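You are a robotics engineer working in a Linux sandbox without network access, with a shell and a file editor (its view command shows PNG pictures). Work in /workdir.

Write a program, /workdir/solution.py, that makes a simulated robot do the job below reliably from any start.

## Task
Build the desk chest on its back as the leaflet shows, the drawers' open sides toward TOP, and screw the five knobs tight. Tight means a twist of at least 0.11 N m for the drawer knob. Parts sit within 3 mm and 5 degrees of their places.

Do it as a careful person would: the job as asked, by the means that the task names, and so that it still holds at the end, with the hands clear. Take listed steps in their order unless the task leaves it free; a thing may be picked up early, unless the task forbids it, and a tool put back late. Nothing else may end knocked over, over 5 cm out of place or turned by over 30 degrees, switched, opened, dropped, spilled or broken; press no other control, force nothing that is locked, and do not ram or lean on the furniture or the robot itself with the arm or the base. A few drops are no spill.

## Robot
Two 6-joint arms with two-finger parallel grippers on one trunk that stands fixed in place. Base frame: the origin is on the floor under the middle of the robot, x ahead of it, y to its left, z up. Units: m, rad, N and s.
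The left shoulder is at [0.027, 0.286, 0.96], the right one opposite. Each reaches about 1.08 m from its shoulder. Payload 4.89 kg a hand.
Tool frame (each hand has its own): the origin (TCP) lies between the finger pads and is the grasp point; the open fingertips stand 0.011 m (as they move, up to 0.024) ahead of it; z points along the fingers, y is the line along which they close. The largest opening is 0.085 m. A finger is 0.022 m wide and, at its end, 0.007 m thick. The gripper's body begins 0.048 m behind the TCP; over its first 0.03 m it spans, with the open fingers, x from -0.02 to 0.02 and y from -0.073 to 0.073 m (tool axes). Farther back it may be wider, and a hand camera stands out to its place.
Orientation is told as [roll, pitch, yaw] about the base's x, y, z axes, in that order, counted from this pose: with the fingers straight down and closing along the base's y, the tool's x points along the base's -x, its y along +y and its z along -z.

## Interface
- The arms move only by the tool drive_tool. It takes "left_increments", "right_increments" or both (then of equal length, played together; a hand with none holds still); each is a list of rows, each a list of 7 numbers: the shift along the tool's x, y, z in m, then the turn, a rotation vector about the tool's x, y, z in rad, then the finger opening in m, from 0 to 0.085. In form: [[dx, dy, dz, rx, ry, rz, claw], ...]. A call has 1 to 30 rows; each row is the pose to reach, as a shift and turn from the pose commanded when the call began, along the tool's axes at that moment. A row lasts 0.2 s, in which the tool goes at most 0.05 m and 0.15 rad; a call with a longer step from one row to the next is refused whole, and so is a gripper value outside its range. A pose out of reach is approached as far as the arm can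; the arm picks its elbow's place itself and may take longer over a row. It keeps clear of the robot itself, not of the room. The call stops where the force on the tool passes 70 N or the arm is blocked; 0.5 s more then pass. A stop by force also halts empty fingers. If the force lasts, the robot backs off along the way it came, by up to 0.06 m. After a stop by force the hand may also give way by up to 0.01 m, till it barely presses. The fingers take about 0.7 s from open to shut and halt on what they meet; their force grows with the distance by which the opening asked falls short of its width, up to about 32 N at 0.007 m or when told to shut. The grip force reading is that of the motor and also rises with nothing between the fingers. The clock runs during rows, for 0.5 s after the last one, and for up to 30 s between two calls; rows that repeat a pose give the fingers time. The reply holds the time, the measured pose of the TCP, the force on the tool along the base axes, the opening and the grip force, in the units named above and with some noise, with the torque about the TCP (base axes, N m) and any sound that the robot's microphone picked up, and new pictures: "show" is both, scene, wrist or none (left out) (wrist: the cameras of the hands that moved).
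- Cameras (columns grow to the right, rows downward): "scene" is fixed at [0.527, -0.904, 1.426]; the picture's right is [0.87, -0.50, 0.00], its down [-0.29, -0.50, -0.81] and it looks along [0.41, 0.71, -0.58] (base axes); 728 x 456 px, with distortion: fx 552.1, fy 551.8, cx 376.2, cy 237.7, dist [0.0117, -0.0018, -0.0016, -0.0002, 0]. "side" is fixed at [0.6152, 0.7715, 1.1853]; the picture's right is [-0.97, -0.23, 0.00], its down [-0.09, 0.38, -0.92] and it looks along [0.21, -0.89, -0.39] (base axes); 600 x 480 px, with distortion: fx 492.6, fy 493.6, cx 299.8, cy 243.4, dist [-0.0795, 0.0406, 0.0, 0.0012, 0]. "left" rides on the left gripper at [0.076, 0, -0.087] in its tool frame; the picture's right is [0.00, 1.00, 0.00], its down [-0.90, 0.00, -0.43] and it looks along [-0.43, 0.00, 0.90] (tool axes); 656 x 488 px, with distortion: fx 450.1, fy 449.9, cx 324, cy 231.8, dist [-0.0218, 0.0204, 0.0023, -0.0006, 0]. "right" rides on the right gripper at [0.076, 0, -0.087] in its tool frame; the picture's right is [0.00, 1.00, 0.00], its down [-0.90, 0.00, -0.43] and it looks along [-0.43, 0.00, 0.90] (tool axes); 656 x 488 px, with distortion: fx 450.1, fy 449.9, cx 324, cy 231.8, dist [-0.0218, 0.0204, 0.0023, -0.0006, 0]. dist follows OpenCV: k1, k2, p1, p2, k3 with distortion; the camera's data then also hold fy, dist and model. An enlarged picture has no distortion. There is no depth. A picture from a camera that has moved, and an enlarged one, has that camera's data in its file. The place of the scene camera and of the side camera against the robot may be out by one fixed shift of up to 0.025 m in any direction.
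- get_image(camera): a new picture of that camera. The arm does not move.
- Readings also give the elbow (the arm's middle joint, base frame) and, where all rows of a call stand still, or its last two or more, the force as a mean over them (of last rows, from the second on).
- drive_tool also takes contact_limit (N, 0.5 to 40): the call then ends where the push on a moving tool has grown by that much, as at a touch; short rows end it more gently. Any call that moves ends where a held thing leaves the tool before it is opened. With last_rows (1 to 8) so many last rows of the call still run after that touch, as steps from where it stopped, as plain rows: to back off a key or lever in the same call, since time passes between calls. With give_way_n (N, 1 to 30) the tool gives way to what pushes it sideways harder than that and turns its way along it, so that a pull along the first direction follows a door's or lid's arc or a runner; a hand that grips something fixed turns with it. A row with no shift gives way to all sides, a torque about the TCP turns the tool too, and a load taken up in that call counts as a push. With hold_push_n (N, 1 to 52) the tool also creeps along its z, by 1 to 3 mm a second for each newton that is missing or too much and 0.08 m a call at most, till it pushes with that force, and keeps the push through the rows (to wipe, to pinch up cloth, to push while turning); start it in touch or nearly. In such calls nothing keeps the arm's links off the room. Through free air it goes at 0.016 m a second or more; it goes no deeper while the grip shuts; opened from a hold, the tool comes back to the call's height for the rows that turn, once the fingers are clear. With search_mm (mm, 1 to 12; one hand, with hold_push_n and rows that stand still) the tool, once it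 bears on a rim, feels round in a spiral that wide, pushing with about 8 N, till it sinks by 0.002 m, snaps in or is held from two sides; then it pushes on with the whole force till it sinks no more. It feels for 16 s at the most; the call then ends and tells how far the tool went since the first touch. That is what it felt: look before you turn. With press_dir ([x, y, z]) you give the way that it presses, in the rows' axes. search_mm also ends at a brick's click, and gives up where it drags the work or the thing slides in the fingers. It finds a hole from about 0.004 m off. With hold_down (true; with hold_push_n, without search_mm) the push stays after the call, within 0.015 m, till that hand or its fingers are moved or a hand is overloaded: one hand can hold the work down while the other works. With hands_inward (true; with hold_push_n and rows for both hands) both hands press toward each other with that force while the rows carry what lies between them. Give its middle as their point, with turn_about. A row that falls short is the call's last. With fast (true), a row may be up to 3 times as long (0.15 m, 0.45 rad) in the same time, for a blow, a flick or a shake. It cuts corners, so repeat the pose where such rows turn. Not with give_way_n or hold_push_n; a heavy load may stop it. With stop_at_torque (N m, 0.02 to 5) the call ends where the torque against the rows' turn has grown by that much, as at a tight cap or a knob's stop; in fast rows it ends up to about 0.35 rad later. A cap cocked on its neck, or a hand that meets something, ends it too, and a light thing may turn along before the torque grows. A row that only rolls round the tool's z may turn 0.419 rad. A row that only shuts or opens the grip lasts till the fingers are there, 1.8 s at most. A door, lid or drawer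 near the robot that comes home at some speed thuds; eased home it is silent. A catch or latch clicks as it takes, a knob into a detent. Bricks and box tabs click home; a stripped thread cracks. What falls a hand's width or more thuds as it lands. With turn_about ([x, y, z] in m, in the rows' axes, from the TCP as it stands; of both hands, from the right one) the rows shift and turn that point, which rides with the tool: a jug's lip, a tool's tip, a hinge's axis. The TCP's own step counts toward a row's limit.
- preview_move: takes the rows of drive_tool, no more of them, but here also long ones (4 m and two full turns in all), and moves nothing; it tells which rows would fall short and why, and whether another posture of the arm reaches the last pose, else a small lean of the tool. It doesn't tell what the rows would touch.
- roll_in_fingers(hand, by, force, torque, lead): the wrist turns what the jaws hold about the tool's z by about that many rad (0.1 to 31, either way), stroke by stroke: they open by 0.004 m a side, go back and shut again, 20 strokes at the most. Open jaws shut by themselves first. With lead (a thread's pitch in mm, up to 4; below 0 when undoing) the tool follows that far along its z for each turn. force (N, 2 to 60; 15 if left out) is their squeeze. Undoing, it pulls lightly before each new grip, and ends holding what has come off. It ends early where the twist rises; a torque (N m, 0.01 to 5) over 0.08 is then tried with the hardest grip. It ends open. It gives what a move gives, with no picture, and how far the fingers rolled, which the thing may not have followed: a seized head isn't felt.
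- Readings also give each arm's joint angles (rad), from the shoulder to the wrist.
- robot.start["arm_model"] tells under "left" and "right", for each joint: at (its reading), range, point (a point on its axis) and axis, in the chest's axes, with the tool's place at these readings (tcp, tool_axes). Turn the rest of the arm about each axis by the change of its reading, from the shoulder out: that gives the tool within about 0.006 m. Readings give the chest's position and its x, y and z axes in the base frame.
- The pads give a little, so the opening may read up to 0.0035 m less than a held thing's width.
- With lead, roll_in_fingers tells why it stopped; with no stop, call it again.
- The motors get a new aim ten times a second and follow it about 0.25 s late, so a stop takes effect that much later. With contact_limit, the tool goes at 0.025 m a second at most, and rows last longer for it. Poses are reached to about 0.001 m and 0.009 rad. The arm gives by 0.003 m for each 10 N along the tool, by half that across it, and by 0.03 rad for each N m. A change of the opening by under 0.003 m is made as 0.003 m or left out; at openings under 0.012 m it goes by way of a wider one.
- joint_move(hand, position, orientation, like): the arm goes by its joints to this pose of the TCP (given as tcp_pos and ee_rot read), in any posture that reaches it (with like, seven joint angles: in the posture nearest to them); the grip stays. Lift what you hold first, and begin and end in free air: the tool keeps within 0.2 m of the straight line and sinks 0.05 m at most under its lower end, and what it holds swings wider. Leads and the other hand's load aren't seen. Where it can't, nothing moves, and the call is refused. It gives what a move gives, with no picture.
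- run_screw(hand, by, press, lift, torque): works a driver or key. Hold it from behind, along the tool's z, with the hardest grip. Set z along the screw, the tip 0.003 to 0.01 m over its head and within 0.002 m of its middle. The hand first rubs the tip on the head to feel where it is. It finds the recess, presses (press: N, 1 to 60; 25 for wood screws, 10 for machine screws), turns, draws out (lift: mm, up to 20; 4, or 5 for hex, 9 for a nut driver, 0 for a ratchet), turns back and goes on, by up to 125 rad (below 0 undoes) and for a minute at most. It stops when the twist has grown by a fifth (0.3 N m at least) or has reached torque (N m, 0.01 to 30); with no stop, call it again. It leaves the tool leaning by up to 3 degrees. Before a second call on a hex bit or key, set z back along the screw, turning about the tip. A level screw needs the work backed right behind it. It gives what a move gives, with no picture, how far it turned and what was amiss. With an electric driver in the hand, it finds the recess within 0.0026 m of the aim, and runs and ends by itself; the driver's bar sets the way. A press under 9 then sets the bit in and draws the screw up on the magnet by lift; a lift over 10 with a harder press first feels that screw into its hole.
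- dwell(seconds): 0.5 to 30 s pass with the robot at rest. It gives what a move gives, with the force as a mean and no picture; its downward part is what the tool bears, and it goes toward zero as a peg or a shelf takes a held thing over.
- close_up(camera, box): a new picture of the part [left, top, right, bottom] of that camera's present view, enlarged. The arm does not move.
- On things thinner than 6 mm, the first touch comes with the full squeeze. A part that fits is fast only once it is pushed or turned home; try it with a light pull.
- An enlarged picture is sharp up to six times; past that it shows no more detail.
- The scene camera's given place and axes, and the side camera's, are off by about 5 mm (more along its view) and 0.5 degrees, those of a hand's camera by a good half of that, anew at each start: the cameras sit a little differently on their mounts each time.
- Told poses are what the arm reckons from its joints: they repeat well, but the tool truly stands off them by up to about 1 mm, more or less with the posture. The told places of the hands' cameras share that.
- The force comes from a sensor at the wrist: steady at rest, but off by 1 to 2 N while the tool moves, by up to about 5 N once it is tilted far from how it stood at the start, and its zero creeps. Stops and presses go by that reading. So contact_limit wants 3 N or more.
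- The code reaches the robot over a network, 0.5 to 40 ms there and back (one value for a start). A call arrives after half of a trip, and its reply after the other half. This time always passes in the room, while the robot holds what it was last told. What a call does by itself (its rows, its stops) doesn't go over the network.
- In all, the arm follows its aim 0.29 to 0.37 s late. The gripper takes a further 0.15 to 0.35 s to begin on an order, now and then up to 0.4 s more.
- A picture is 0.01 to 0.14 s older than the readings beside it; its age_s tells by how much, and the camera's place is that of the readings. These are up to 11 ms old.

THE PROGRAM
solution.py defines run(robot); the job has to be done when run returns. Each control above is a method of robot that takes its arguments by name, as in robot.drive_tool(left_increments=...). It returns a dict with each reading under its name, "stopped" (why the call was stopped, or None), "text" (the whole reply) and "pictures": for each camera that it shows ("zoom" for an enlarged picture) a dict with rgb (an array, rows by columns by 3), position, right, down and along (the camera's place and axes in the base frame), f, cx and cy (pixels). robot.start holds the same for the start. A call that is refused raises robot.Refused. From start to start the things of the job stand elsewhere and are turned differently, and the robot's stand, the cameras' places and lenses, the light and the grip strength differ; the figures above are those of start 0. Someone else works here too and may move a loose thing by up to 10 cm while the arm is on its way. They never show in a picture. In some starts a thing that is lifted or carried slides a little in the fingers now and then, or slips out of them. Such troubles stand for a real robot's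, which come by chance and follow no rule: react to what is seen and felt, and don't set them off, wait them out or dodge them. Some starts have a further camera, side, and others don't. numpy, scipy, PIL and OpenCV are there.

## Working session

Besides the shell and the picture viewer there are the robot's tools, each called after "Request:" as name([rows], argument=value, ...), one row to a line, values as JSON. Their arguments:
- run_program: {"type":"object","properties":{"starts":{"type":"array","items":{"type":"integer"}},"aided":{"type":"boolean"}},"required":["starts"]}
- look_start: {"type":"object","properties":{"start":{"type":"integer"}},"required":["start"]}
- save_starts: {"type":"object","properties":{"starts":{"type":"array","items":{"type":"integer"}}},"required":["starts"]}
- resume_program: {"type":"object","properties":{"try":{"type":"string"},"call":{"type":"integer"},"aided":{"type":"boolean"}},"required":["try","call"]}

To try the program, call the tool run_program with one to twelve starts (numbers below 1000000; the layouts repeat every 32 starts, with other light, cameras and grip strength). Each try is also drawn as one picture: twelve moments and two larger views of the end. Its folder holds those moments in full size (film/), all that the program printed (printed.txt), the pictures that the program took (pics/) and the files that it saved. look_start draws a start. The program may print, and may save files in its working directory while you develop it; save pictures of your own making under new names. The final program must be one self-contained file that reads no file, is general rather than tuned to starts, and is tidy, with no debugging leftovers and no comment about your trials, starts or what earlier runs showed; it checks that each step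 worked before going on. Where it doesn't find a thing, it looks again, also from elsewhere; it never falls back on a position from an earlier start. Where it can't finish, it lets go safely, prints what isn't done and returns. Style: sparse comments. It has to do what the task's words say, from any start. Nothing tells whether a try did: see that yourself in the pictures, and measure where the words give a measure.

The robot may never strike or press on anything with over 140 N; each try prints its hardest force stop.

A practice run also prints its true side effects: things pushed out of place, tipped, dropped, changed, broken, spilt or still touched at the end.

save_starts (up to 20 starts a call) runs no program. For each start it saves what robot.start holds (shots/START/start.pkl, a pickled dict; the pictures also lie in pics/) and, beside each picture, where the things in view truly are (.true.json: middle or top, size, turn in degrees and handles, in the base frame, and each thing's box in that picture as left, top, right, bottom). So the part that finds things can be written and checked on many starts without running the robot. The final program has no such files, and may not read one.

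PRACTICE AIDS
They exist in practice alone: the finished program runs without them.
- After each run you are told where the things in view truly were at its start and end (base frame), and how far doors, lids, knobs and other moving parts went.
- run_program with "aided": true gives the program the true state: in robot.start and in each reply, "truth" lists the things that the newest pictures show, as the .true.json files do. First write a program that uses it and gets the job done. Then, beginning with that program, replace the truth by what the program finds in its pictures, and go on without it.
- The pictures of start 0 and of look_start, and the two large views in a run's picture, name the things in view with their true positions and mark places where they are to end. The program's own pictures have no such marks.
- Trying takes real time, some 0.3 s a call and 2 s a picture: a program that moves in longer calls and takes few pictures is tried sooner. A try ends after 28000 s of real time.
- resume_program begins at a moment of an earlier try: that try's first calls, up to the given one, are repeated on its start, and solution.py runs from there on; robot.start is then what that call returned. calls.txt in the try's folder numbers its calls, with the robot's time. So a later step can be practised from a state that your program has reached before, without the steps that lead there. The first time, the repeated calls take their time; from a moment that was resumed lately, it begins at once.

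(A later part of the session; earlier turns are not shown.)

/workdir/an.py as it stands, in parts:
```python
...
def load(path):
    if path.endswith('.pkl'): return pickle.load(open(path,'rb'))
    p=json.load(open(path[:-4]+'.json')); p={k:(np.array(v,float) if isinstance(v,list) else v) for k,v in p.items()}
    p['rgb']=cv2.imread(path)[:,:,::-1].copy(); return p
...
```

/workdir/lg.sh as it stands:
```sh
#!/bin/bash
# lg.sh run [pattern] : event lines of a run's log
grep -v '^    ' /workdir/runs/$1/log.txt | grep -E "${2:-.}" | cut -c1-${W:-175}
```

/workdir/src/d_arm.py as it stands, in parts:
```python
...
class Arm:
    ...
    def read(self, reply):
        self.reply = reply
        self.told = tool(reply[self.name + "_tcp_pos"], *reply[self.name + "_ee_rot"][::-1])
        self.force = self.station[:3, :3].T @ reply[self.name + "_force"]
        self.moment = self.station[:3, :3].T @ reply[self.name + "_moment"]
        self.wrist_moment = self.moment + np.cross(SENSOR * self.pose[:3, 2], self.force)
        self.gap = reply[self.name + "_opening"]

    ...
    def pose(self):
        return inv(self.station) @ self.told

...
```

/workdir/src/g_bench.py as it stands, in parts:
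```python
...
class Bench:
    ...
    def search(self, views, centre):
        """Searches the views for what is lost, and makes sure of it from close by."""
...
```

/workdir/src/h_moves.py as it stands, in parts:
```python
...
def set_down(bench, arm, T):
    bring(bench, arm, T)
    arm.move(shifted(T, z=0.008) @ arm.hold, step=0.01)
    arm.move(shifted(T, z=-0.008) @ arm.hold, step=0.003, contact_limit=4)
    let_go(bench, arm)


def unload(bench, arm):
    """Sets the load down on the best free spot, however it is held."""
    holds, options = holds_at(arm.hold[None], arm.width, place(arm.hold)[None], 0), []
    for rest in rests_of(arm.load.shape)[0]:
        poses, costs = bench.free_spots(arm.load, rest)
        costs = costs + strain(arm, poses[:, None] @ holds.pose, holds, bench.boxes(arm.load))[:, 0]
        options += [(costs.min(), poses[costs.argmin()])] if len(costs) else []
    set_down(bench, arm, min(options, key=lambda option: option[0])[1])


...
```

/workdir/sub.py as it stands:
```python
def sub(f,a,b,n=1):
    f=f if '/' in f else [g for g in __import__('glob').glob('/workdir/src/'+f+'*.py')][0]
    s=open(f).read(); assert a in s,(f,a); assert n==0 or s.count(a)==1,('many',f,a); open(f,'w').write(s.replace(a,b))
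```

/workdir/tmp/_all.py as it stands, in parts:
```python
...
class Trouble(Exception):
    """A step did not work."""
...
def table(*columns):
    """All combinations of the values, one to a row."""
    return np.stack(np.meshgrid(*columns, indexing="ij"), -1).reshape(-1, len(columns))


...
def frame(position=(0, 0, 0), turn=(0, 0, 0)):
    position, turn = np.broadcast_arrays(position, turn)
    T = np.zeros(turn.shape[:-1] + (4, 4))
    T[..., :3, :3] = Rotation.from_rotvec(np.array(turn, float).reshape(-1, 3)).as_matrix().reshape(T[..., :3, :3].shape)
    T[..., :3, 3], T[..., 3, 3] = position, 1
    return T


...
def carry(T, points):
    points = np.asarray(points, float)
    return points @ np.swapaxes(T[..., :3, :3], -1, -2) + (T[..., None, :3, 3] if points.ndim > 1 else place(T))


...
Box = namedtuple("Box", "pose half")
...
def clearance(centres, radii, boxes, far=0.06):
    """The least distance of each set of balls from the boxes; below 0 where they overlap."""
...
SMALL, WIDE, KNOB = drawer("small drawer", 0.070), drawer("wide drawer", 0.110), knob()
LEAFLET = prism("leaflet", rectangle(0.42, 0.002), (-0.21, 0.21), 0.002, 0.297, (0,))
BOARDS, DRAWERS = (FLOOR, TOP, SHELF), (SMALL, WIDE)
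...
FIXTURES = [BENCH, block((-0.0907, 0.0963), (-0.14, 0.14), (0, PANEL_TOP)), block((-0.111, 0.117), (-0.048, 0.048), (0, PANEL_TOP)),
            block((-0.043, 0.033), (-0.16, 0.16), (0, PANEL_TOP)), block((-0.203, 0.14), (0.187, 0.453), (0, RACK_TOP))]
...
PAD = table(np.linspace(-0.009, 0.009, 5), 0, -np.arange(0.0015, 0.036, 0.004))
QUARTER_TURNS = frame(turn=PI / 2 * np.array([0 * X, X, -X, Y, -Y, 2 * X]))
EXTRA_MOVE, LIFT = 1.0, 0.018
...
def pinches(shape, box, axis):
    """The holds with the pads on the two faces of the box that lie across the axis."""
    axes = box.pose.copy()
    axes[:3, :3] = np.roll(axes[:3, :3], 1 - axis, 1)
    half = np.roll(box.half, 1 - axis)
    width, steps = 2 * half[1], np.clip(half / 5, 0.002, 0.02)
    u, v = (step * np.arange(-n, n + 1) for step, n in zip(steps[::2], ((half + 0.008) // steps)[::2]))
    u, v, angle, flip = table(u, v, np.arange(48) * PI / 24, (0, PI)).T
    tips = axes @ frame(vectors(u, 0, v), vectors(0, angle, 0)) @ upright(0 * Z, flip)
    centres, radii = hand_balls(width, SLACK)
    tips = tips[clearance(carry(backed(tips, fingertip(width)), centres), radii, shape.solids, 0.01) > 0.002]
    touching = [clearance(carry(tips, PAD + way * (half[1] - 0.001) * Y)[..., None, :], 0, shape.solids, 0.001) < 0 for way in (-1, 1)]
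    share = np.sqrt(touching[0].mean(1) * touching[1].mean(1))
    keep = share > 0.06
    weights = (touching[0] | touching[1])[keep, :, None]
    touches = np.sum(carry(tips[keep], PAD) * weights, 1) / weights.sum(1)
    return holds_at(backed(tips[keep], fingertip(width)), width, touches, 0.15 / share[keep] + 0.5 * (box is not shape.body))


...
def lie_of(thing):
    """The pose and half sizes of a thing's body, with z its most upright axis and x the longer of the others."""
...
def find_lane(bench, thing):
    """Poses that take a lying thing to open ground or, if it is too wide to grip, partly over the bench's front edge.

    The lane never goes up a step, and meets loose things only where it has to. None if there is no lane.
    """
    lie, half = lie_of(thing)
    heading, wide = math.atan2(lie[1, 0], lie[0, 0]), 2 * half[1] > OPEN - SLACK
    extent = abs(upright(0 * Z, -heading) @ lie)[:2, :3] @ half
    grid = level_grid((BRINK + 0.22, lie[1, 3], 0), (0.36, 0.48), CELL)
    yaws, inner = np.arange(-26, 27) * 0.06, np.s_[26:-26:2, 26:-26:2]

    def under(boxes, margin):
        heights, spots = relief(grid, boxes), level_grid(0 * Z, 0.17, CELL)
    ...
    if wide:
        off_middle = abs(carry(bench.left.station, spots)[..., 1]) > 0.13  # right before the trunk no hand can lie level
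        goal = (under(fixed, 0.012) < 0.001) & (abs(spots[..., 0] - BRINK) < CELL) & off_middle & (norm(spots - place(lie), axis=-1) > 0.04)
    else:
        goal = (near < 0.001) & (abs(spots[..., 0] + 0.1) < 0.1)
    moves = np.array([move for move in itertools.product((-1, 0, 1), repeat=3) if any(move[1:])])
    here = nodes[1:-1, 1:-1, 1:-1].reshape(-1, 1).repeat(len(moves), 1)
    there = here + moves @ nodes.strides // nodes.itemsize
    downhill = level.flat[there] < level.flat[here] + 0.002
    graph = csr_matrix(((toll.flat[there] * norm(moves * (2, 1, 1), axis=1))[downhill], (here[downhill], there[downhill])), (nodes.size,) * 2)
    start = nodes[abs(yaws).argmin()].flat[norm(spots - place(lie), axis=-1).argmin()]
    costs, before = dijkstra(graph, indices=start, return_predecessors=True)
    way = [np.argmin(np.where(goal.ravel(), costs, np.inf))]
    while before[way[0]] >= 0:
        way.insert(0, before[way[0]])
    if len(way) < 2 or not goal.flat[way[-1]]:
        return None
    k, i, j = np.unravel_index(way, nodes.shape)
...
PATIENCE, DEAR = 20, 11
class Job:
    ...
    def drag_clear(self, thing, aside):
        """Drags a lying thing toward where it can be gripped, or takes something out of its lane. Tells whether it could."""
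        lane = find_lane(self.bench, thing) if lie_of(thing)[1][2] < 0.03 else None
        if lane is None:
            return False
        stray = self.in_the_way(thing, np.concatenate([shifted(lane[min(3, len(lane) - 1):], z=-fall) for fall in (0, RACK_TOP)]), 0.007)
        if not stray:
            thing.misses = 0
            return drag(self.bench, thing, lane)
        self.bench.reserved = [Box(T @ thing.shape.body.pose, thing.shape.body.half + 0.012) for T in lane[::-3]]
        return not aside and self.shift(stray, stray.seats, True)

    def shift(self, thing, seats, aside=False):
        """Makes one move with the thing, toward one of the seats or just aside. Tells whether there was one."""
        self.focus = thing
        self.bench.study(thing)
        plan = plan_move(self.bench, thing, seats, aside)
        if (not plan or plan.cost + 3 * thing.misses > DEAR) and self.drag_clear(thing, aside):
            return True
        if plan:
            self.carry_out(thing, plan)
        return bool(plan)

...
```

```bash
cd /workdir; cat src/c_vision.py; grep -h BEARINGS runs/051_start1{28,33,35}/log.txt | cut -c1-220
```

```text
# ---------------------------------------------------------------- pictures

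BINS = 8


def redness(rgb):
    return (rgb[..., 0] - rgb[..., 1]) / (rgb[..., 0] + rgb[..., 1] + 10)


def yellowness(rgb):
    return (rgb[..., 1] - rgb[..., 2]) / (rgb[..., 1] + rgb[..., 2] + 10)


def sample(image, pixels):
    flat = pixels.reshape(-1, 2).astype(np.float32)
    rows = np.resize(flat, (len(flat) // 512 + 1, 512, 2))
    values = cv2.remap(image, rows[..., 0], rows[..., 1], cv2.INTER_LINEAR, borderMode=cv2.BORDER_REPLICATE)
    return values.reshape(-1, *image.shape[2:])[:len(flat)].reshape(pixels.shape[:-1] + image.shape[2:])


def told_pose(picture):
    axes = np.stack([picture["right"], picture["down"], picture["along"]], 1)
    return frame(picture["position"], Rotation.from_matrix(axes).as_rotvec())


class View:
    """A hand camera's picture, without distortion, and the poses of camera and tool in the station frame."""

    def __init__(self, picture, arm):
        self.focal = np.array([picture["f"], picture.get("fy", picture["f"])])
        self.middle = np.array([picture["cx"], picture["cy"]])
        self.size = np.array(picture["rgb"].shape[1::-1])
        lens = np.c_[np.r_[np.diag(self.focal), [[0, 0]]], [*self.middle, 1]]
        maps = cv2.initUndistortRectifyMap(lens, np.array(picture.get("dist", [0.0] * 5)), None, lens, self.size, cv2.CV_32F)
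        self.rgb = cv2.remap(picture["rgb"].astype(np.float32), *maps, cv2.INTER_CUBIC, borderMode=cv2.BORDER_REPLICATE).clip(0)
        self.told, self.cast = arm.told, arm.cast
        self.locate(arm)
        self.fingers = np.zeros(self.size[::-1], np.uint8)
        self.hide(self.tool, arm.gap)

    def hide(self, hand, gap):
        """Marks what a hand at that pose covers."""
        centres, radii = hand_balls(gap)
        for centre, radius in zip(carry(hand, centres[:-4]), radii):
            depth = (centre - self.eye) @ self.pose[:3, 2]
            if depth > 0.02:
                cv2.circle(self.fingers, self.project(centre).astype(int).tolist(), int((radius + 0.003) / depth * self.focal[0]), 1, -1)

    def locate(self, arm):
        self.tool = inv(arm.station) @ self.told
        self.pose = self.tool @ arm.camera @ arm.mount

    @property
    def eye(self):
        return place(self.pose)

    def project(self, points, pose=None):
        pose = self.pose if pose is None else pose
        local = (np.asarray(points, float) - place(pose)) @ pose[:3, :3]
        return local[..., :2] / np.maximum(local[..., 2:], 1e-3) * self.focal + self.middle

    def rays(self, pixels):
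        return vectors(*np.moveaxis((pixels - self.middle) / self.focal, -1, 0), 1) @ self.pose[:3, :3].T

    def shows(self, points, border=3):
        pixels = self.project(points)
        return np.all((pixels >= border) & (pixels < self.size - border), -1) & (sample(self.fingers, pixels) == 0)

    def colours(self, points):
        return sample(self.rgb, self.project(points))

    def hues(self, rgb):
        """How much redder and how much yellower than the back panel the colours are."""
        return np.moveaxis(-np.diff(np.log(rgb + 5)) - self.cast, -1, 0)

    @cached_property
    def tones(self):
        """Brightness and two colour differences, on a logarithmic scale."""
        return np.log(self.rgb + 20) @ np.float32([[1 / 3, 1, 0.5], [1 / 3, -1, 0.5], [1 / 3, 0, -1]])

    @cached_property
    def contrast(self):
        """The strength of an edge at each pixel, from 0 to 255, for each direction that it may run in."""
        x, y = np.meshgrid(*[np.arange(-5, 6)] * 2)
        layers = []
        for angle in np.arange(BINS) * PI / BINS:
            along, across = x * math.cos(angle) + y * math.sin(angle), y * math.cos(angle) - x * math.sin(angle)
            kernel = across * np.exp(-across ** 2 / 1.8 - along ** 2 / 10)
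            layers.append(norm(cv2.filter2D(self.tones, -1, kernel * 2 / abs(kernel).sum()), axis=-1))
        layers = np.array(layers)
        layers *= np.clip(4 * layers / (layers.max(0) + 1e-6) - 2.4, 0, 1)
        return (255 * layers / (layers + 0.08)).astype(np.uint8)

    @cached_property
    def ridges(self):
        """The same, on the middle lines of the edges alone."""
        layers = []
        for k, layer in enumerate(self.contrast):
            across = [(1, 0), (1, -1), (0, 1), (1, 1)][round(k * 4 / BINS) % 4]
            beside = [np.roll(layer, np.multiply(across, way), (0, 1)) for way in (-1, 1)]
            layers.append(layer * (layer >= np.maximum(*beside)))
        return np.array(layers)

    @cached_property
    def segments(self):
        """The ends of the straight edges in the picture."""
        found = [cv2.createLineSegmentDetector().detect(np.clip(128 + 110 * (layer - np.median(layer)), 0, 255).astype(np.uint8))[0]
                 for layer in np.moveaxis(self.tones, -1, 0)[:2]]
        ends = np.concatenate([lines.reshape(-1, 2, 2) for lines in found if lines is not None] + [np.zeros((0, 2, 2))])
        return ends[norm(ends[:, 1] - ends[:, 0], axis=1) > 12]


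def direction_bin(along):
    return np.rint(np.arctan2(along[..., 1], along[..., 0]) * (BINS / PI)).astype(int) % BINS


class Sight:
    """A view together with what is known to stand in it, which hides other things and accounts for edges."""

    def __init__(self, view, known):
        self.view = view
        self.depth = np.full(view.fingers[::2, ::2].shape, np.inf)
        rays = view.rays(vectors(*np.indices(self.depth.shape)[::-1]) * 2 + 0.5)
        for box in FIXTURES[1:] + [box for shape, T in known for box in shape.boxes(T)]:
            pixels = np.clip(view.project(corners(box)) / 2, 0, view.size // 2).astype(int)
            window = tuple(slice(low, high + 1) for low, high in zip(pixels.min(0)[::-1], pixels.max(0)[::-1]))
            self.depth[window] = np.minimum(self.depth[window], ray_hits(box, view.eye, rays[window]))
        self.depth[view.fingers[::2, ::2] > 0] = -1
        self.depth[:2], self.depth[-2:], self.depth[:, :2], self.depth[:, -2:] = -1, -1, -1, -1
        self.taken = np.zeros(view.contrast.shape, np.uint8)
        for shape, T in known:
            pixels, along, seen = self.trace(shape.edges, T)
            for pixel, way in zip(pixels[seen], along[seen]):
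                for k in direction_bin(way) + np.array([-1, 0, 1]):
                    cv2.line(self.taken[k % BINS], *np.rint([pixel - 2 * way, pixel + 2 * way]).astype(int).tolist(), 1, 3)

    def lookup(self, image, pixels, *layer):
        column, row = np.moveaxis(np.clip(np.rint(pixels), 0, np.array(image.shape[:-3:-1]) - 1).astype(int), -1, 0)
        return image[(*layer, row, column)]

    def in_front(self, pixels, depths):
        return (depths < self.lookup(self.depth, pixels / 2 - 0.25) + 0.004) & (depths > 0.02)

    def trace(self, edges, T):
        """Pixels of the edges' points, the way that a millimetre of edge runs there, and which points show."""
        view = self.view
        relative = inv(view.pose) @ T
        local, ways = carry(relative, edges[:, 0]), edges[:, 1] @ np.swapaxes(relative[..., :3, :3], -1, -2)
        depths = np.maximum(local[..., 2:], 1e-3)
        flat = local[..., :2] / depths
        pixels = flat * view.focal + view.middle
        along = (ways[..., :2] - flat * ways[..., 2:]) / depths * (view.focal / 1000)
        eye = np.einsum("...j,...jk->...k", view.eye - place(T), T[..., :3, :3])
        facing = np.maximum(*(eye @ edges[:, k].T - np.sum(edges[:, 0] * edges[:, k], -1) for k in (2, 3)))
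        return pixels, along, (facing > 0.04 * depths[..., 0]) & self.in_front(pixels, depths[..., 0])

    def spread(self, slack):
        """How well an edge that nothing known accounts for lies near each pixel, from 0 to 255."""
        fresh = (self.view.ridges >> self.taken).reshape(-1, self.view.size[0])
        wide = [cv2.dilate(fresh, cv2.getStructuringElement(cv2.MORPH_ELLIPSE, (2 * r + 1,) * 2)) for r in (slack - 1, slack)]
        return (wide[0] // 2 + wide[1] // 2).reshape(self.taken.shape)

    @cached_property
    def loose(self):
        return self.spread(3)

    @cached_property
    def tight(self):
        return self.spread(2)


class Scene:
    """Finds shapes in several views."""

    def __init__(self, views, known):
        self.sights = [Sight(view, known) for view in views]
        self.solids = FIXTURES[:-1] + [box for shape, T in known for box in shape.boxes(T)]
        self.flats = FIXTURES[-1:] + [Box(T, shape.body.half + 0.012) for shape, T in known if shape is LEAFLET]

    def tally(self, edges, poses, maps="tight"):
        """For each pose, how much of the edges lies on edges in the pictures, and how much of them shows."""
        total, count = np.zeros((2,) + poses.shape[:-2])
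        for sight in self.sights:
            pixels, along, seen = sight.trace(edges, poses)
            weights = seen * np.minimum(norm(along, axis=-1), 1) / len(edges) / len(self.sights)
            total += np.sum(sight.lookup(getattr(sight, maps), pixels, direction_bin(along)) * weights, -1) / 255
            count += weights.sum(-1)
        return total, count

    def match(self, edges, poses, maps="tight"):
        total, count = self.tally(edges, poses, maps)
        return total / (count + 0.04)

    def tinted(self, shape, T):
        """The share of the shape's surface that has the right colour, for the worst of its colours."""
        shares = []
        for tint, points in shape.skin.items():
            right = [True, True]
            for sight in self.sights:
                pixels, _, seen = sight.trace(points, T)
                rgb = sample(sight.view.rgb, pixels[seen])
                right.extend(tint(*sight.view.hues(rgb[rgb[:, 0] < 245])))
            shares.append(np.mean(right))
        return min(shares)

    def score(self, shape, T):
        return self.match(shape.edges, T) * min(1, 0.4 + 0.75 * self.tinted(shape, T))

    def best(self, edges, poses, count, maps="loose"):
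        scores = np.concatenate([self.match(edges, part, maps) for part in np.array_split(poses, len(poses) // 2000 + 1)])
        return poses[np.argsort(-scores)[:count]]

    def refine(self, shape, T, freedom=(0.004,) * 3 + (0.05,) * 3, axes=np.eye(4), slacks=(5, 4, 3, 2, 1.5, 1.5)):
        """Draws the pose onto the nearest edges. The freedom is that of shifts and turns in axes fixed to the shape."""
        moved = np.zeros(6)
        for slack in slacks:
            offsets, rows, pivot = np.arange(-slack - 1, slack + 1.1, 0.5), [], T @ axes
            for sight in self.sights:
                view = sight.view
                pixels, along, seen = sight.trace(shape.edges, T)
                if not seen.any():
                    continue
                points, pixels, along = carry(T, shape.edges[seen, 0]), pixels[seen], along[seen]
                across = unit(along[:, ::-1] * (1, -1))
                spots = pixels[:, None] + offsets[:, None] * across[:, None]
                spots[..., 1] += direction_bin(along)[:, None] * view.size[1]
                profile = sample(view.contrast.reshape(-1, view.size[0]), spots) / 255
                left, here, right = profile[:, :-4], profile[:, 2:-2], profile[:, 4:]
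                merit = here * (here >= profile[:, 1:-3]) * (here > profile[:, 3:-1]) * np.exp(-0.5 * (offsets[2:-2] / slack) ** 2)
                at = np.arange(len(points)), merit.argmax(1)
                miss = offsets[2:-2][at[1]] + np.clip((right - left)[at] / (4 * here - 2 * left - 2 * right + 1e-6)[at], -0.5, 0.5)
                pull = vectors(*(across * view.focal).T, -np.sum(across * (pixels - view.middle), 1))
                pull = pull @ view.pose[:3, :3].T / ((points - view.eye) @ view.pose[:3, 2])[:, None] @ pivot[:3, :3]
                rows.append(np.c_[pull, np.cross(carry(inv(pivot), points), pull), miss, merit[at] ** 2])
            if not rows:
                break
            slopes, misses, merits = np.split(np.concatenate(rows), [6, 7], 1)
            stiffness, step = 4 / np.square(np.maximum(freedom, 1e-6)), np.zeros((6, 1))
            for width in (2, 0.7, 0.4, 0.3):
                weighted = slopes * merits / (1 + ((misses - slopes @ step) / (width * slack)) ** 2) ** 2
                step = np.linalg.solve(weighted.T @ slopes + np.diag(stiffness), weighted.T @ misses - (stiffness * moved)[:, None])
            moved += step[:, 0]
            T = pivot @ frame(*step.reshape(2, 3)) @ inv(axes)
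        return T

    def lines(self, centre, reach, count):
        """Straight edges in space, near the centre, on which the views agree."""
        sides = []
        for sight in self.sights:
            ends = sight.view.segments
            middles, bins = ends.mean(1), direction_bin(ends[:, 1] - ends[:, 0])
            rays = unit(sight.view.rays(ends))
            near = norm(np.cross(centre - sight.view.eye, unit(rays.sum(1))), axis=1) < reach + 0.05
            keep = near & (sight.lookup(sight.taken, middles, bins) == 0) & (sight.lookup(sight.depth, middles / 2) > 0)
            sides.append((sight.view.eye, rays[keep], unit(np.cross(rays[keep, 0], rays[keep, 1]))))
        found = [np.zeros((0, 2, 3))]
        for (eye, rays, planes), (other_eye, other_rays, other_planes) in itertools.permutations(sides, 2):
            lengths = (other_planes @ (other_eye - eye)) / (rays @ other_planes.T + 1e-9)
            ends = np.swapaxes(eye + lengths[..., None] * rays[:, :, None], 1, 2)
            inside = (norm(ends.mean(2) - centre, axis=-1) < reach) & (ends[..., 2].min(-1) > -0.004)
            mine, theirs = np.nonzero(inside & (abs(planes @ other_planes.T) < 0.97) & (ends[..., 2].max(-1) < 0.22))
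            ends = ends[mine, theirs]
            aim, span = unit(ends.mean(1) - other_eye), other_rays[theirs]
            found.append(ends[np.sum((aim - span[:, 0]) * (aim - span[:, 1]), 1) < 0])
        ends = np.concatenate(found)
        points = ends[:, :1] + np.linspace(0.1, 0.9, 6)[:, None] * (ends[:, 1:] - ends[:, :1])
        free = clearance(points[:, ::5, None], 0, self.solids + FIXTURES[-1:], 0.005).max(1) > 0.004
        ends, points, support = ends[free], points[free], np.zeros(free.sum())
        for sight in self.sights:
            pixels = sight.view.project(points)
            seen = sight.in_front(pixels, (points - sight.view.eye) @ sight.view.pose[:3, 2])
            values = sight.lookup(sight.tight, pixels, direction_bin(pixels[:, -1] - pixels[:, 0])[:, None]) / 255
            support += np.mean((np.minimum(values, 0.6) - 0.2) * seen, 1)
        lengths = norm(ends[:, 1] - ends[:, 0], axis=1)
        worth, lines = (support - 0.7) * np.sqrt(lengths) * (lengths < 0.26), []
        while len(lines) < count and len(worth) and worth.max() > 0:
            lines.append(ends[worth.argmax()])
            worth[np.minimum(*(norm(ends - line, axis=-1).max(1) for line in (lines[-1], lines[-1][::-1]))) < 0.008] = 0
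        return lines

    def fits(self, shape, poses):
        """Whether the shape would be clear of what is known, and be neither a slot of the rack nor a drawing."""
        proud = clearance(place(poses)[..., None, :], shape.body.half.min(), self.flats, 0.001) > -0.004
        return proud & (clearance(carry(poses, shape.core), 0, self.solids, 0.001) > -0.002)

    def box_poses(self, shape, lines):
        """Poses of the shape's body with a corner at the end of a line and an edge along it."""
        poses, spin = [np.zeros((0, 4, 4))], frame(turn=np.arange(0, 2 * PI, 0.06)[:, None] * X)
        for a, b in lines + [line[::-1] for line in lines]:
            along = unit(b - a)
            side = unit(np.cross(along, Z if abs(along[2]) < 0.9 else X))
            corner = np.r_[np.c_[along, side, np.cross(along, side), a], [[0, 0, 0, 1]]]
            for order in itertools.permutations(range(3)):
                half = shape.body.half[list(order)]
                if 0.5 * half[0] < norm(b - a) < 2 * half[0] + 0.008:
                    inner = frame(half)
                    inner[:3, :3] = np.eye(3)[list(order)] * np.linalg.det(np.eye(3)[list(order)])
                    poses.append(corner @ spin @ inner)
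        return np.concatenate(poses)

    def box_candidates(self, shape, lines):
        half = shape.body.half
        outline = np.array(prism_edges(rectangle(*2 * half[:2]), -half[2], half[2], half.max() / 3))
        poses = self.box_poses(shape, lines)
        poses = self.best(outline, poses[place(poses)[:, 2] - abs(poses[:, 2, :3]) @ half > -0.005], 1500)
        poses = poses[self.fits(shape, poses @ inv(shape.body.pose))][:500]
        return (poses[:, None] @ shape.variants @ inv(shape.body.pose)).reshape(-1, 4, 4)

    def standing_drawers(self, shape, centre, reach):
        """Places where a brown front of that size lies at the height of a standing drawer."""
        step, (length, width, height) = 0.002, shape.body.half
        grid = level_grid((*centre[:2], DRAWER_HEIGHT - 0.002), reach, step)
        total, seen = np.zeros((2,) + grid.shape[:2], np.float32)
        for sight in self.sights:
            rgb, shown = sight.view.colours(grid), sight.view.shows(grid)
            total += np.clip((redness(rgb) - 0.6 * yellowness(rgb)) / 0.08, -0.2, 1) * shown
            seen += shown
        yaws, scores = np.arange(0, PI, PI / 36), []
        for yaw in yaws:
            x, y, _ = abs(np.moveaxis(carry(upright(0 * Z, -yaw), level_grid(0 * Z, 0.075, step)), -1, 0))
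            beyond = np.maximum(x - length, y - width)
            rim, ring = (beyond > -0.010) & (beyond < -0.001), (beyond > 0.003) & (beyond < 0.011)
            parts = [(0.5, beyond < 0), (0.5, rim), (-0.5, ring & (x > length)), (-0.5, ring & (y > width))]
            scores.append(cv2.filter2D(total / np.maximum(seen, 1), -1, sum(weight * mask / mask.sum() for weight, mask in parts)))
        spots, yaws = grid.reshape(-1, 3) * (1, 1, 0) + height * Z, yaws[np.argmax(scores, 0)].ravel()
        return [upright(spots[k], yaws[k]) for k in peaks((np.max(scores, 0) * (seen > 0)).ravel(), spots, 0.3, 0.05)]

    def brass_spots(self, centre, reach, top=0.125):
        """Places that look like brass in all views."""
        x, y = (np.arange(-r, r + 0.001, 0.005) for r in np.broadcast_to(reach, 2))
        spots = table(centre[0] + x, centre[1] + y, np.arange(0.0115, top, 0.005))
        votes, seen = np.zeros((2, len(spots)))
        for sight in self.sights:
            view = sight.view
            shiny = np.float32(brass(*view.hues(view.rgb)) | (view.rgb[..., 1] > 250))
            pixels = view.project(spots)
            shown = sight.in_front(pixels, (spots - view.eye) @ view.pose[:3, 2])
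            blob = cv2.GaussianBlur(shiny, (0, 0), 5) - 0.7 * cv2.blur(shiny, (70, 70))
            votes, seen = votes + sight.lookup(blob, pixels) * shown, seen + shown
        votes = votes / (seen + 0.7) * (clearance(spots[:, None], 0.007, self.solids, 0.001) > 0)
        return spots[list(itertools.islice(peaks(votes, spots, 0.2, 0.018), 10))]

    def knob_at(self, spot):
        """The pose of a knob near the spot: standing, on its head or lying, unless it is clearly none of these."""
        fits, shifts = [], frame(spot + table(*[(-0.003, 0, 0.003)] * 3))[:, None]
        for tilts, give in ((0,), 0), ((PI,), 0), ((1.33,), 0), (np.arange(1, 12) * PI / 12, 0.2):
            attitudes = [upright(0 * Z, yaw) @ frame(turn=tilt * Y) for tilt in tilts
                         for yaw in np.linspace(0, 2 * PI, 1 + round(24 * math.sin(tilt)), False)]
            for T in distinct(KNOB, self.best(KNOB.edges[::2], (shifts @ attitudes).reshape(-1, 4, 4), 100), 3):
                freedom = (0.004,) * 3 + (give, give, 0.2 * (len(attitudes) > 1))
                T = self.refine(KNOB, T, freedom, level_axes(T), (4, 3, 2, 1.5))
                fits.append((self.score(KNOB, T) - 0.3 * give, T))
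        T = max(fits, key=lambda fit: fit[0])[1]
        return T @ upright(0 * Z, math.atan2(T[2, 1], T[2, 0]))

    def variant(self, shape, T):
        """The best fit among the ways that the shape can lie in the box that it fills at T."""
        poses = [self.refine(shape, T @ shape.body.pose @ turn @ inv(shape.body.pose), slacks=(3, 2, 1.5, 1.5))
                 for turn in shape.variants]
        total, count = self.tally(shape.edges, np.array(poses))
        return poses[np.argmax(total * [min(1, 0.4 + 0.75 * self.tinted(shape, T)) for T in poses] - 0.35 * count)]

    def open_side(self, shape, T):
        """Counts the views that show a standing drawer open toward its -y, less those that show it open toward its +y."""
        votes, (length, width, top) = 0, shape.body.half
        middle, under = np.linspace(-1, 1, 15) * (length - 0.012), top - np.linspace(0.014, 0.022, 5)
        for sight in self.sights:
            eye = carry(inv(T), sight.view.eye)
            side, rim = np.sign(eye[1]), length - np.array([0.002, 0.003])
            patches = [carry(T, table(x, side * width, z)) for x, z in
                       ((middle, under), (middle, top - np.array([0.004, 0.005, 0.006])), (rim, under), (-rim, under))]
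            points = np.concatenate(patches)
            if abs(eye[1]) > 0.3 * norm(eye) and sight.in_front(sight.view.project(points), (points - sight.view.eye) @ sight.view.pose[:3, 2]).all():
                inside, front, *rims = (math.log(np.median(sight.view.colours(patch)[:, 1]) + 5) for patch in patches)
                votes -= side * (inside - min(rims) < -0.3 and inside - front < 0.75)
                votes += side * (inside - min(rims) > -0.12 and inside - front > 0.8)
        return votes

    def ranked(self, shape, poses):
        return sorted([(self.score(shape, T), T) for T in poses if self.fits(shape, T)], key=lambda pair: -pair[0])

    def search(self, shape, centre, reach, count=10):
        """Likely poses of the shape near the centre, each with its score, the best first."""
        if shape is KNOB:
            return self.ranked(KNOB, map(self.knob_at, self.brass_spots(centre, reach)))
        poses = self.box_candidates(shape, self.lines(centre, reach, 5 * count))
        poses = distinct(shape, self.best(shape.edges[::3], poses, len(poses)), count)
        return self.ranked(shape, [self.variant(shape, self.refine(shape, T)) for T in poses])


def level_axes(T):
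    """Axes in the frame of T that are those of the station."""
    return inv(T) @ frame(place(T))


def peaks(scores, places, least, apart):
    scores = scores.copy()
    while scores.max() > least:
        best = scores.argmax()
        yield best
        scores[norm(places - places[best], axis=-1) < apart] = least


def distinct(shape, poses, count):
    """The first few of the poses that are not nearly the same as one before them."""
    chosen = []
    while len(poses) and len(chosen) < count:
        chosen.append(poses[0])
        relative, half = inv(poses[0]) @ poses, shape.body.half
        swing = 0.012 * norm(relative[:, :3, 2] - Z, axis=1) if shape is KNOB else abs(abs(relative[:, :3, :3]) @ half - half).max(1)
        poses = poses[norm(place(relative), axis=1) + swing > 0.008]
    return chosen


def find_stud(view, front, within=0.004):
    """The foot of a grey stud near that point of a drawer's front, if one shows."""
    step = 0.00025
    grid = level_grid(front + STUD / 2 * Z, within + 0.009, step)
    if not view.shows(grid[::8, ::8]).all():
        return None
    rgb = view.colours(grid)
    warmth = (rgb[..., 0] - rgb[..., 2]) / (rgb[..., 0] + rgb[..., 2] + 10)
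    sight = front - view.eye
    lean, at = sight[:2] / sight[2] * STUD / 2, level_grid(0 * Z, 0.009, step)[..., :2]
    radius = norm(at - np.clip(at @ lean / (lean @ lean + 1e-12), -1, 1)[..., None] * lean, axis=-1)
    stud, ring = radius < 0.0029, (radius > 0.0031) & (radius < 0.005)
    scores = cv2.filter2D(warmth, -1, (ring / ring.sum() - stud / stud.sum()).astype(np.float32))
    scores[norm((grid - front)[..., :2], axis=-1) > within] = 0
    return grid[np.unravel_index(scores.argmax(), scores.shape)] - STUD / 2 * Z if scores.max() > 0.1 else None


def find_leaflet(views):
    """Finds the foot of the leaflet, then its sides."""
    scene, edges = Scene(views, []), LEAFLET.edges
    stance = frame(turn=0.52 * Y) @ upright(LEAFLET.body.half * Z, PI / 2)
    foot = edges[(edges[:, 0, 2] < -0.148) & (abs(edges[:, 0, 0]) < 0.12) & (edges[:, 0, 1] > 0)][::3]
    x, yaw = table(np.arange(0.11, 0.27, 0.0015), np.arange(-0.3, 0.3, 0.01)).T
    T, = scene.best(foot, upright(vectors(x, 0.08, 0), yaw) @ stance, 1)
    T, = scene.best(edges[(edges[:, 1, 2] == 1)][::3], T @ frame(np.arange(-0.2, 0.2, 0.001)[:, None] * X), 1)
    return scene.refine(LEAFLET, T)
BEARINGS T[ 0.9002 -0.099   0.7407][ 0. -0. -0.] T[ 0.8996 -0.0996  0.7397][-0. -0.  0.] T[ 0.3157 -0.0041  0.1319][0.43 0.42 1.52]
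BEARINGS T[ 0.8998 -0.0497  0.7392][0. 0. 0.] T[ 0.8998 -0.0502  0.7395][ 0. -0. -0.] T[0.2304 0.2023 0.132 ][0.42 0.41 1.48]
BEARINGS T[ 0.85   -0.0501  0.74  ][-0.  0.  0.] T[ 0.8495 -0.0499  0.7399][0. 0. 0.] T[0.3008 0.0082 0.133 ][0.42 0.42 1.53]
```

```bash
cd /workdir; W=165 ./lg.sh 051_start132 | grep -B4 -E 'TROUBLE (the fingers|the right)' | grep -E 'PLAN|TROUBLE|last look|study' | head -30; for s in 129 131 134 137 139 141; do echo $s $(grep TROUBLE runs/051_start$s/log.txt | grep -v slipped | sort | uniq -c); done
```

```text
 check 149_study_r small drawer ok s0.77 vis0.67 d[-0.2 -0.  -0.2][ 6  3 -3] truth[ 0 -1  1] y-154.0 t90
PLAN small drawer T[-0.1244 -0.1885  0.024 ][-0.46  1.96 -1.96]  5.59 r w70 tip[ 0  0 -8] tilt0.92 -> T[-0.1    -0.24    0.0425][-0.   -0.   -1.57]
 last look d[-0.1 -0.1 -0.1][0 0 0]
TROUBLE the fingers did not get hold of a small drawer
 check 159_study_r small drawer ok s0.77 vis0.71 d[-0.9  0.7 -0. ][1 0 2] truth[-1 -1  2] y-154.0 t90
PLAN small drawer T[-0.1249 -0.1855  0.0234][-0.46  1.96 -1.96]  5.66 r w70 tip[  0 -10 -17] tilt1.05 -> T[-0.1    -0.24    0.0425][-0.   -0.   -1.57]
 last look d[ 0.2 -0.4  0.4][-1  0  1]
TROUBLE the fingers did not get hold of a small drawer
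 check 187_study_r small drawer ok s0.74 vis0.67 d[-0.2  0.3 -0.1][8 2 0] truth[ 0 -1  2] y-150.0 t90
PLAN small drawer T[-0.1458 -0.1861  0.0238][-0.51  1.92 -1.93]  5.56 r w70 tip[ 0  0 -8] tilt0.91 -> T[-0.1    -0.24    0.0425][-0.   -0.   -1.57]
 last look d[ 0.  -0.1  0. ][ 1  0 -1]
TROUBLE the fingers did not get hold of a small drawer
 check 197_study_r small drawer ok s0.75 vis0.67 d[-0.3 -0.1 -0. ][ 3  0 -3] truth[-1  0  1] y-150.0 t90
PLAN small drawer T[-0.1471 -0.1833  0.0242][-0.51  1.92 -1.93]  5.61 r w70 tip[  0 -10 -17] tilt1.04 -> T[-0.1    -0.24    0.0425][-0.   -0.   -1.57]
 last look d[ 0.  -0.3  0.1][ 1  0 -1]
TROUBLE the fingers did not get hold of a small drawer
 check 253_study_r wide drawer ok s0.68 vis0.34 d[ 0. -0. -0.][-1 -1  0] truth[-1 -1  1] y27.0 t0
PLAN wide drawer T[ 0.2322 -0.3277  0.0422][ 0.   -0.    0.48]  7.92 r w50 tip[-44   0  34] tilt0.66 -> T[-0.075  -0.28    0.0425][0.   0.   1.57]
 last look d[-0.2  0.3 -0.2][0 0 0]
TROUBLE the right arm fell short
129
131
134 1 TROUBLE a wide drawer is no longer where it was 1 TROUBLE the fingers did not get hold of a small drawer
137
139
141
```

```bash
cd /workdir; grep -B7 'TROUBLE the fingers' runs/051_start132/log.txt | head -17| cut -c1-260; echo; grep -B7 'TROUBLE the fingers' runs/051_start134/log.txt | cut -c1-260; echo;  grep -B6 'TROUBLE the right arm fell' runs/051_start132/log.txt | cut -c1-240
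```

```text
    441 r t752 17 T[-0.1052 -0.2277  0.064 ][ 0.51  0.81 -1.02] e [ 0.1 -0.3  0.3  1.2 -3.9 -0.6] F [ 0.   0.5 -3.4] M [0.35 0.22 0.  ] b0.06 g 0.0851 m0.079 
 last look d[-0.1 -0.1 -0.1][0 0 0]
    443 r t753 1 T[-0.1052 -0.2277  0.0642][ 0.51  0.81 -1.02] e [ 0.1 -0.2  0.5 -0.6 -4.8 -0.1] F [ 0.1  0.6 -3. ] M [0.31 0.2  0.01] b0.07 g 0.0851 m0.079 
    444 r t755 10 T[-0.1234 -0.192   0.0333][ 0.51  0.81 -1.02] e [-0.5 -0.2  0.   1.2 -3.9 -0.1] F [ 0.9  0.4 -2.5] M [0.26 0.25 0.1 ] b0.05 g 0.0851 m0.103 
    445 r t757 1 T[-0.1225 -0.1926  0.0352][ 0.51  0.81 -1.03] e [ 0.4 -0.8  1.9 -5.1 -7.  -2.2] F [-0.  -0.8  1.7] M [ 0.23  0.13 -0.04] b0.39 g 0.0773 m0.104 
    446 r t759 1 T[-0.1225 -0.1926  0.0352][ 0.51  0.81 -1.03] e [ 0.4 -0.8  1.9 -5.1 -7.  -2.2] F [ 0.2  0.8 -2.4] M [0.21 0.18 0.03] b0.05 g 0.0851 m0.104 
    447 r t761 5 T[-0.1055 -0.2277  0.0634][ 0.51  0.81 -1.03] e [-0.2 -0.3 -0.4  2.1 -0.7 -1.8] F [ 0.2  0.7 -2.8] M [0.28 0.2  0.03] b0.06 g 0.0851 m0.079 
TROUBLE the fingers did not get hold of a small drawer
--
    467 r t800 17 T[-0.1077 -0.2213  0.0659][ 0.59  0.93 -1.  ] e [-0.2 -0.3 -0.  -1.5 -1.2 -3.3] F [ 0.7  0.6 -2.4] M [0.27 0.24 0.09] b0.06 g 0.0851 m0.063 
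 last look d[ 0.2 -0.4  0.4][-1  0  1]
    469 r t801 1 T[-0.1082 -0.2208  0.0661][ 0.59  0.93 -1.  ] e [-0.1  0.   0.2 -1.5 -1.2 -1.7] F [ 0.4  0.6 -2.4] M [0.28 0.22 0.06] b0.07 g 0.0851 m0.064 
    470 r t804 10 T[-0.1269 -0.1824  0.0406][ 0.59  0.93 -1.  ] e [ 0.4 -0.5 -0.4 -1.5 -1.2 -1.7] F [ 0.3  0.1 -2.3] M [0.31 0.19 0.02] b0.07 g 0.0851 m0.089 
    471 r t806 1 T[-0.1273 -0.1822  0.0423][ 0.59  0.93 -1.  ] e [-0.  -0.2  1.3 -1.6 -1.2 -1.7] F [0.9 0.9 0.2] M [0.34 0.31 0.17] b0.50 g 0.0759 m0.089 
    472 r t808 1 T[-0.1273 -0.1825  0.0408][ 0.59  0.93 -1.  ] e [-0.  -0.5 -0.2 -1.6 -1.2 -1.7] F [ 1.1  0.4 -3.1] M [0.37 0.3  0.11] b0.07 g 0.0851 m0.089 
    473 r t810 6 T[-0.1076 -0.2211  0.0655][ 0.58  0.93 -1.  ] e [-0.  -0.  -0.4 -1.9 -1.3 -2.3] F [ 0.2  1.  -2.2] M [0.22 0.19 0.03] b0.06 g 0.0851 m0.063 
TROUBLE the fingers did not get hold of a small drawer

    634 r t1084 15 T[-0.0123 -0.3091  0.0976][-0.15 -0.7   0.4 ] e [-0.4 -0.2 -0.3  2.6  1.4 -5.5] F [-1.   0.6  1.2] M [-0.09  0.03 -0.09] b0.04 g 0.0851 m0.277 
 last look d[-0.  -0.1  0.1][ 0  0 -1]
    636 r t1085 1 T[-0.0057 -0.3089  0.0909][-0.15 -0.7   0.41] e [-0.4  0.2  0.5  2.6  1.4  2.7] F [-1.4  0.9  1. ] M [-0.12 -0.04 -0.11] b0.03 g 0.0851 m0.270 
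    637 r t1088 10 T[ 0.0271 -0.3089  0.052 ][-0.15 -0.7   0.41] e [-0.1  0.2 -0.5  2.6  1.4  2.7] F [-1.9  0.7  1.5] M [-0.1  -0.04 -0.09] b0.04 g 0.0851 m0.235 
    638 r t1090 1 T[ 0.027  -0.3093  0.0543][-0.15 -0.7   0.41] e [-0.2 -0.2  1.8  2.  -3.7  1.4] F [-1.5  1.   4.9] M [-0.12  0.06 -0.13] b-0.21 g 0.0785 m0.236 
    639 r t1091 1 T[ 0.027  -0.3093  0.0543][-0.15 -0.7   0.41] e [-0.2 -0.2  1.8  2.  -3.7  1.4] F [-0.9  1.   0.9] M [-0.13  0.01 -0.12] b0.03 g 0.0851 m0.236 
    640 r t1094 7 T[-0.0119 -0.309   0.0978][-0.15 -0.7   0.41] e [ 0.2 -0.  -0.1 -1.1  2.7 -3. ] F [-1.2  0.6  0.6] M [-0.07 -0.06 -0.09] b0.02 g 0.0851 m0.276 
TROUBLE the fingers did not get hold of a small drawer

 last look d[-0.2  0.3 -0.2][0 0 0]
    721 r t1261 1 T[ 0.1551 -0.3687  0.131 ][ 0.86  0.21 -2.53] e [-0.3 -0.3 -0.  -2.4  1.8  0. ] F [ 0.6 -0.2 -0.4] M [ 0.04 -0.    0.07] b0.03 g 0.0703 m0.041 
    722 r t1264 10 T[ 0.1827 -0.3547  0.0915][ 0.86  0.21 -2.53] e [ 0.3 -0.6 -0.  -1.5  3.5  2.3] F [ 1.1 -1.4 -0.7] M [0.18 0.02 0.18] b0.04 g 0.0703 m0.016 
    723 r t1266 1 T[ 0.1827 -0.3546  0.0917][ 0.86  0.21 -2.53] e [ 0.3 -0.4  0.2 -2.4  1.8  1. ] F [ 0.8 -1.4 -0.7] M [ 0.21 -0.    0.2 ] b0.04 g 0.0500 m0.016 
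    724 r t1267 4 T[ 0.1822 -0.3546  0.1097][ 0.86  0.21 -2.53] e [-0.2 -0.3  0.2 -2.9  2.7  0. ] F [ 1.8 -0.7 -1.9] M [0.1  0.13 0.13] b-0.09 g 0.0500 m0.016 
    725 r t1269 22 T[ 0.1813 -0.3548  0.2497][ 0.87  0.21 -2.53] e [  256.3   -18.9   132.7     9.5    -6.5 -1085. ] F [ 1.3 -0.4 -1.8] M [0.06 0.08 0.1 ] b-0.09 g 0.0500 m0.000 
TROUBLE the right arm fell short
```

```bash
cd /workdir; grep -h -E 'PLAN (small|wide).* w(50|70) |TROUBLE the fingers' runs/05[01]_*/log.txt runs/04*/log.txt | python3 -c "
import sys,re,collections
c=collections.OrderedDict(); last=None
for l in sys.stdin:
    if l.startswith('PLAN'):
        m=re.search(r'PLAN (\w+).* (w\d+) tip\[(.*?)\]',l); last=(m[1],m[2],tuple(map(int,m[3].split()))); c.setdefault(last,[0,0])[0]+=1
    elif 'drawer' in l: c[last][1]+=1
for k,v in sorted(c.items()):
    if k[2][2]<25 or v[1]: print(k,v,end='; ')
"
```

```text
('small', 'w50', (-14, 0, 8)) [1, 0]; ('small', 'w50', (-7, 0, -17)) [1, 0]; ('small', 'w50', (14, 0, -17)) [1, 0]; ('small', 'w70', (0, -10, -17)) [2, 2]; ('small', 'w70', (0, -5, -26)) [1, 0]; ('small', 'w70', (0, -5, -8)) [1, 0]; ('small', 'w70', (0, 0, -17)) [2, 0]; ('small', 'w70', (0, 0, -8)) [2, 2]; ('small', 'w70', (0, 0, 0)) [1, 0]; ('small', 'w70', (0, 0, 8)) [1, 1]; ('small', 'w70', (0, 5, -8)) [2, 0]; ('wide', 'w50', (0, 0, 8)) [4, 0]; ('wide', 'w50', (0, 0, 17)) [2, 0]; 
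```

```bash
cd /workdir; cp -r src tmp/src_1215; cat > tmp/e.py <<'EOF'
from sub import sub
sub('f_', '''QUARTER_TURNS = frame''', '''THROAT = table(np.linspace(-0.018, 0.018, 7), 0, -0.041)  # what reaches so far between wide-open fingers bears on their links
QUARTER_TURNS = frame''')
sub('f_', '''    keep = share > 0.06
''', '''    keep = (share > 0.06) & ((width < 0.06) | (clearance(carry(tips, THROAT), 0.004, [shape.body]) > 0))
''')
sub('c_', '''        self.flats = FIXTURES[-1:] + [Box(T, shape.body.half + 0.012) for shape, T in known if shape is LEAFLET]
''', '''        self.flats = FIXTURES[-1:] + [Box(T @ frame(-0.1 * Y), shape.body.half + 0.012 + 0.1 * Y) for shape, T in known if shape is LEAFLET]
''')
sub('i_d', '''    The lane never goes up a step, and meets loose things only where it has to. None if there is no lane.
''', '''    The lane goes up no step and down no high one, and meets loose things only where it has to. None if there is no lane.
''')
sub('i_d', '''    downhill = level.flat[there] < level.flat[here] + 0.002
''', '''    downhill = (level.flat[there] < level.flat[here] + 0.002) & (level.flat[there] > level.flat[here] - 0.03)
''')
sub('j_', '''        lane = find_lane(self.bench, thing) if lie_of(thing)[1][2] < 0.03 else None
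''', '''        open_on_top = thing.shape in DRAWERS and thing.pose[2, 1] < -0.7
        lane = None if open_on_top or lie_of(thing)[1][2] > 0.03 else find_lane(self.bench, thing)
''')
sub('j_', '''plan.cost + 3 * thing.misses > DEAR)''', '''plan.cost + 3 * thing.misses > DEAR + 4 * (thing.shape is KNOB))''')
sub('h_', '''    set_down(bench, arm, min(options, key=lambda option: option[0])[1])
''', '''    if not options:
        raise Trouble(f"there is no free spot for a {arm.load.shape.name}")
    set_down(bench, arm, min(options, key=lambda option: option[0])[1])
''')
EOF
PYTHONPATH=.:$PYTHONPATH python3 tmp/e.py; cat src/?_*.py > tmp/clean.py
python3 - <<'EOF'
import ast,re,collections
s=open('/workdir/tmp/clean.py').read(); t=ast.parse(s)
defs=set()
for n in ast.walk(t):
    if isinstance(n,(ast.FunctionDef,ast.ClassDef)): defs.add(n.name)
    elif isinstance(n,(ast.Import,ast.ImportFrom)): defs|={a.asname or a.name for a in n.names}
    elif isinstance(n,ast.Name) and isinstance(n.ctx,ast.Store): defs.add(n.id)
    elif isinstance(n,ast.Attribute) and isinstance(n.ctx,ast.Store): defs.add(n.attr)
used={n.id for n in ast.walk(t) if isinstance(n,ast.Name) and isinstance(n.ctx,ast.Load)}|{n.attr for n in ast.walk(t) if isinstance(n,ast.Attribute) and isinstance(n.ctx,ast.Load)}
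print('unused',defs-used)
for f in ast.walk(t):
    if isinstance(f,ast.FunctionDef):
        ld={n.id for n in ast.walk(f) if isinstance(n,ast.Name) and isinstance(n.ctx,ast.Load)}
        st={n.id for n in ast.walk(f) if isinstance(n,ast.Name) and isinstance(n.ctx,ast.Store)}|{a.arg for a in f.args.args}
        if st-ld-{'_','self'}: print(f.name, st-ld-{'_','self'})
L=s.split('\n'); print(len(L), collections.Counter(len(l)//10*10 for l in L if len(l)>119))
EOF
cat tl.py | head -40
```

```text
unused {'turned', 'loose', '_', '__init__'}
2070 Counter({120: 59, 130: 25, 140: 9, 150: 1})
import sys, glob, pickle, types, os, time, re
src=''.join(open('/workdir/src/'+f).read() for f in sorted(os.listdir('/workdir/src')) if f[1]=='_' and f.endswith('.py'))
open('/workdir/tmp/_all.py','w').write(src); exec(compile(src,'/workdir/tmp/_all.py','exec'))
np.set_printoptions(suppress=True, linewidth=200, precision=4)
def loadv(f,station=None,mount=None):
    d=pickle.load(open(f[:-4]+'.pkl','rb')); p=dict(d['picture']); p['rgb']=cv2.imread(f[:-4]+'.png')[:,:,::-1].copy()
    a=types.SimpleNamespace(station=d['station'] if station is None else station,mount=d['mount'] if mount is None else mount,cast=d['cast'] if 'cast' in d else cast_of(f),camera=d['camera'] if 'camera' in d else inv(d['station']@d['tool'])@told_pose(p),gap=d.get('gap',0.085),pose=d.get('tool',np.eye(4)))
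    a.told=d['station']@d['tool'] if len(d.get('state',{}).get('arms',[[]])[0])==6 else told_pose(p)@inv(a.camera)
    v=View(p,a); v.d=d; v.name=f; T=d['truth']; v.truth=T if isinstance(T,list) or T is None else T['things']; return v
class FakeRobot:
    def __init__(s,n=0): s.start=pickle.load(open(f'/workdir/shots/{n}/start.pkl','rb'))
def draw(sight,shape,T,k=3,pad=15,dots=True):
    v=sight.view; px,_,ok=sight.trace(shape.edges,T); lo=np.maximum(px.min(0)-pad,0).astype(int); hi=np.minimum(px.max(0)+pad,v.size).astype(int)
    if (hi-lo).min()<4: return np.zeros((10,10,3),np.uint8)
    im=cv2.resize((255*(v.rgb[lo[1]:hi[1],lo[0]:hi[0],::-1].clip(0,255)/255)**0.8).astype(np.uint8),None,fx=k,fy=k,interpolation=cv2.INTER_CUBIC)
    if dots:
        for p in px[ok]: cv2.circle(im,tuple((((p-lo+0.5)*k-0.5)*16).astype(int).tolist()),20,(255,255,0),-1,cv2.LINE_AA,4)
    return im
def sheet(ims,cols,size,out='tmp/a.png',labels=None):
    cells=[]
    for i,im in enumerate(ims):
        s=min(size[0]/im.shape[1],size[1]/im.shape[0]); r=cv2.resize(im,None,fx=s,fy=s,interpolation=cv2.INTER_AREA); c=np.zeros((size[1],size[0],3),np.uint8); c[:r.shape[0],:r.shape[1]]=r[:size[1],:size[0]]
        if labels: cv2.putText(c,labels[i],(2,12),0,0.42,(255,255,255),3); cv2.putText(c,labels[i],(2,12),0,0.42,(0,0,200),1)
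        cells.append(c)
    while len(cells)%cols: cells.append(cells[0]*0)
    cv2.imwrite(out,np.vstack([np.hstack(cells[i:i+cols]) for i in range(0,len(cells),cols)]))

_casts={}
def cast_of(f):
    key=os.path.dirname(f),f[-5]
    if key not in _casts:
        _casts[key]=np.zeros(2)
        fs=sorted(glob.glob(key[0]+f'/*_cal_{key[1]}.png'))[1:9]
        if fs:
            last=pickle.load(open(fs[-1][:-4]+'.pkl','rb'))
            _casts[key]=colour_cast([loadv(g,last['station'],last['mount']) for g in fs])
        else: _casts[key]=np.array([0.13,0.29])
    return _casts[key]
def bench_at(f):
    st=pickle.load(open(f,'rb')); st=st.get('state',st); seats=list(itertools.chain(*STEPS)); job=Job(FakeRobot()); b=job.bench; b.leaflet=st['leaflet']
```

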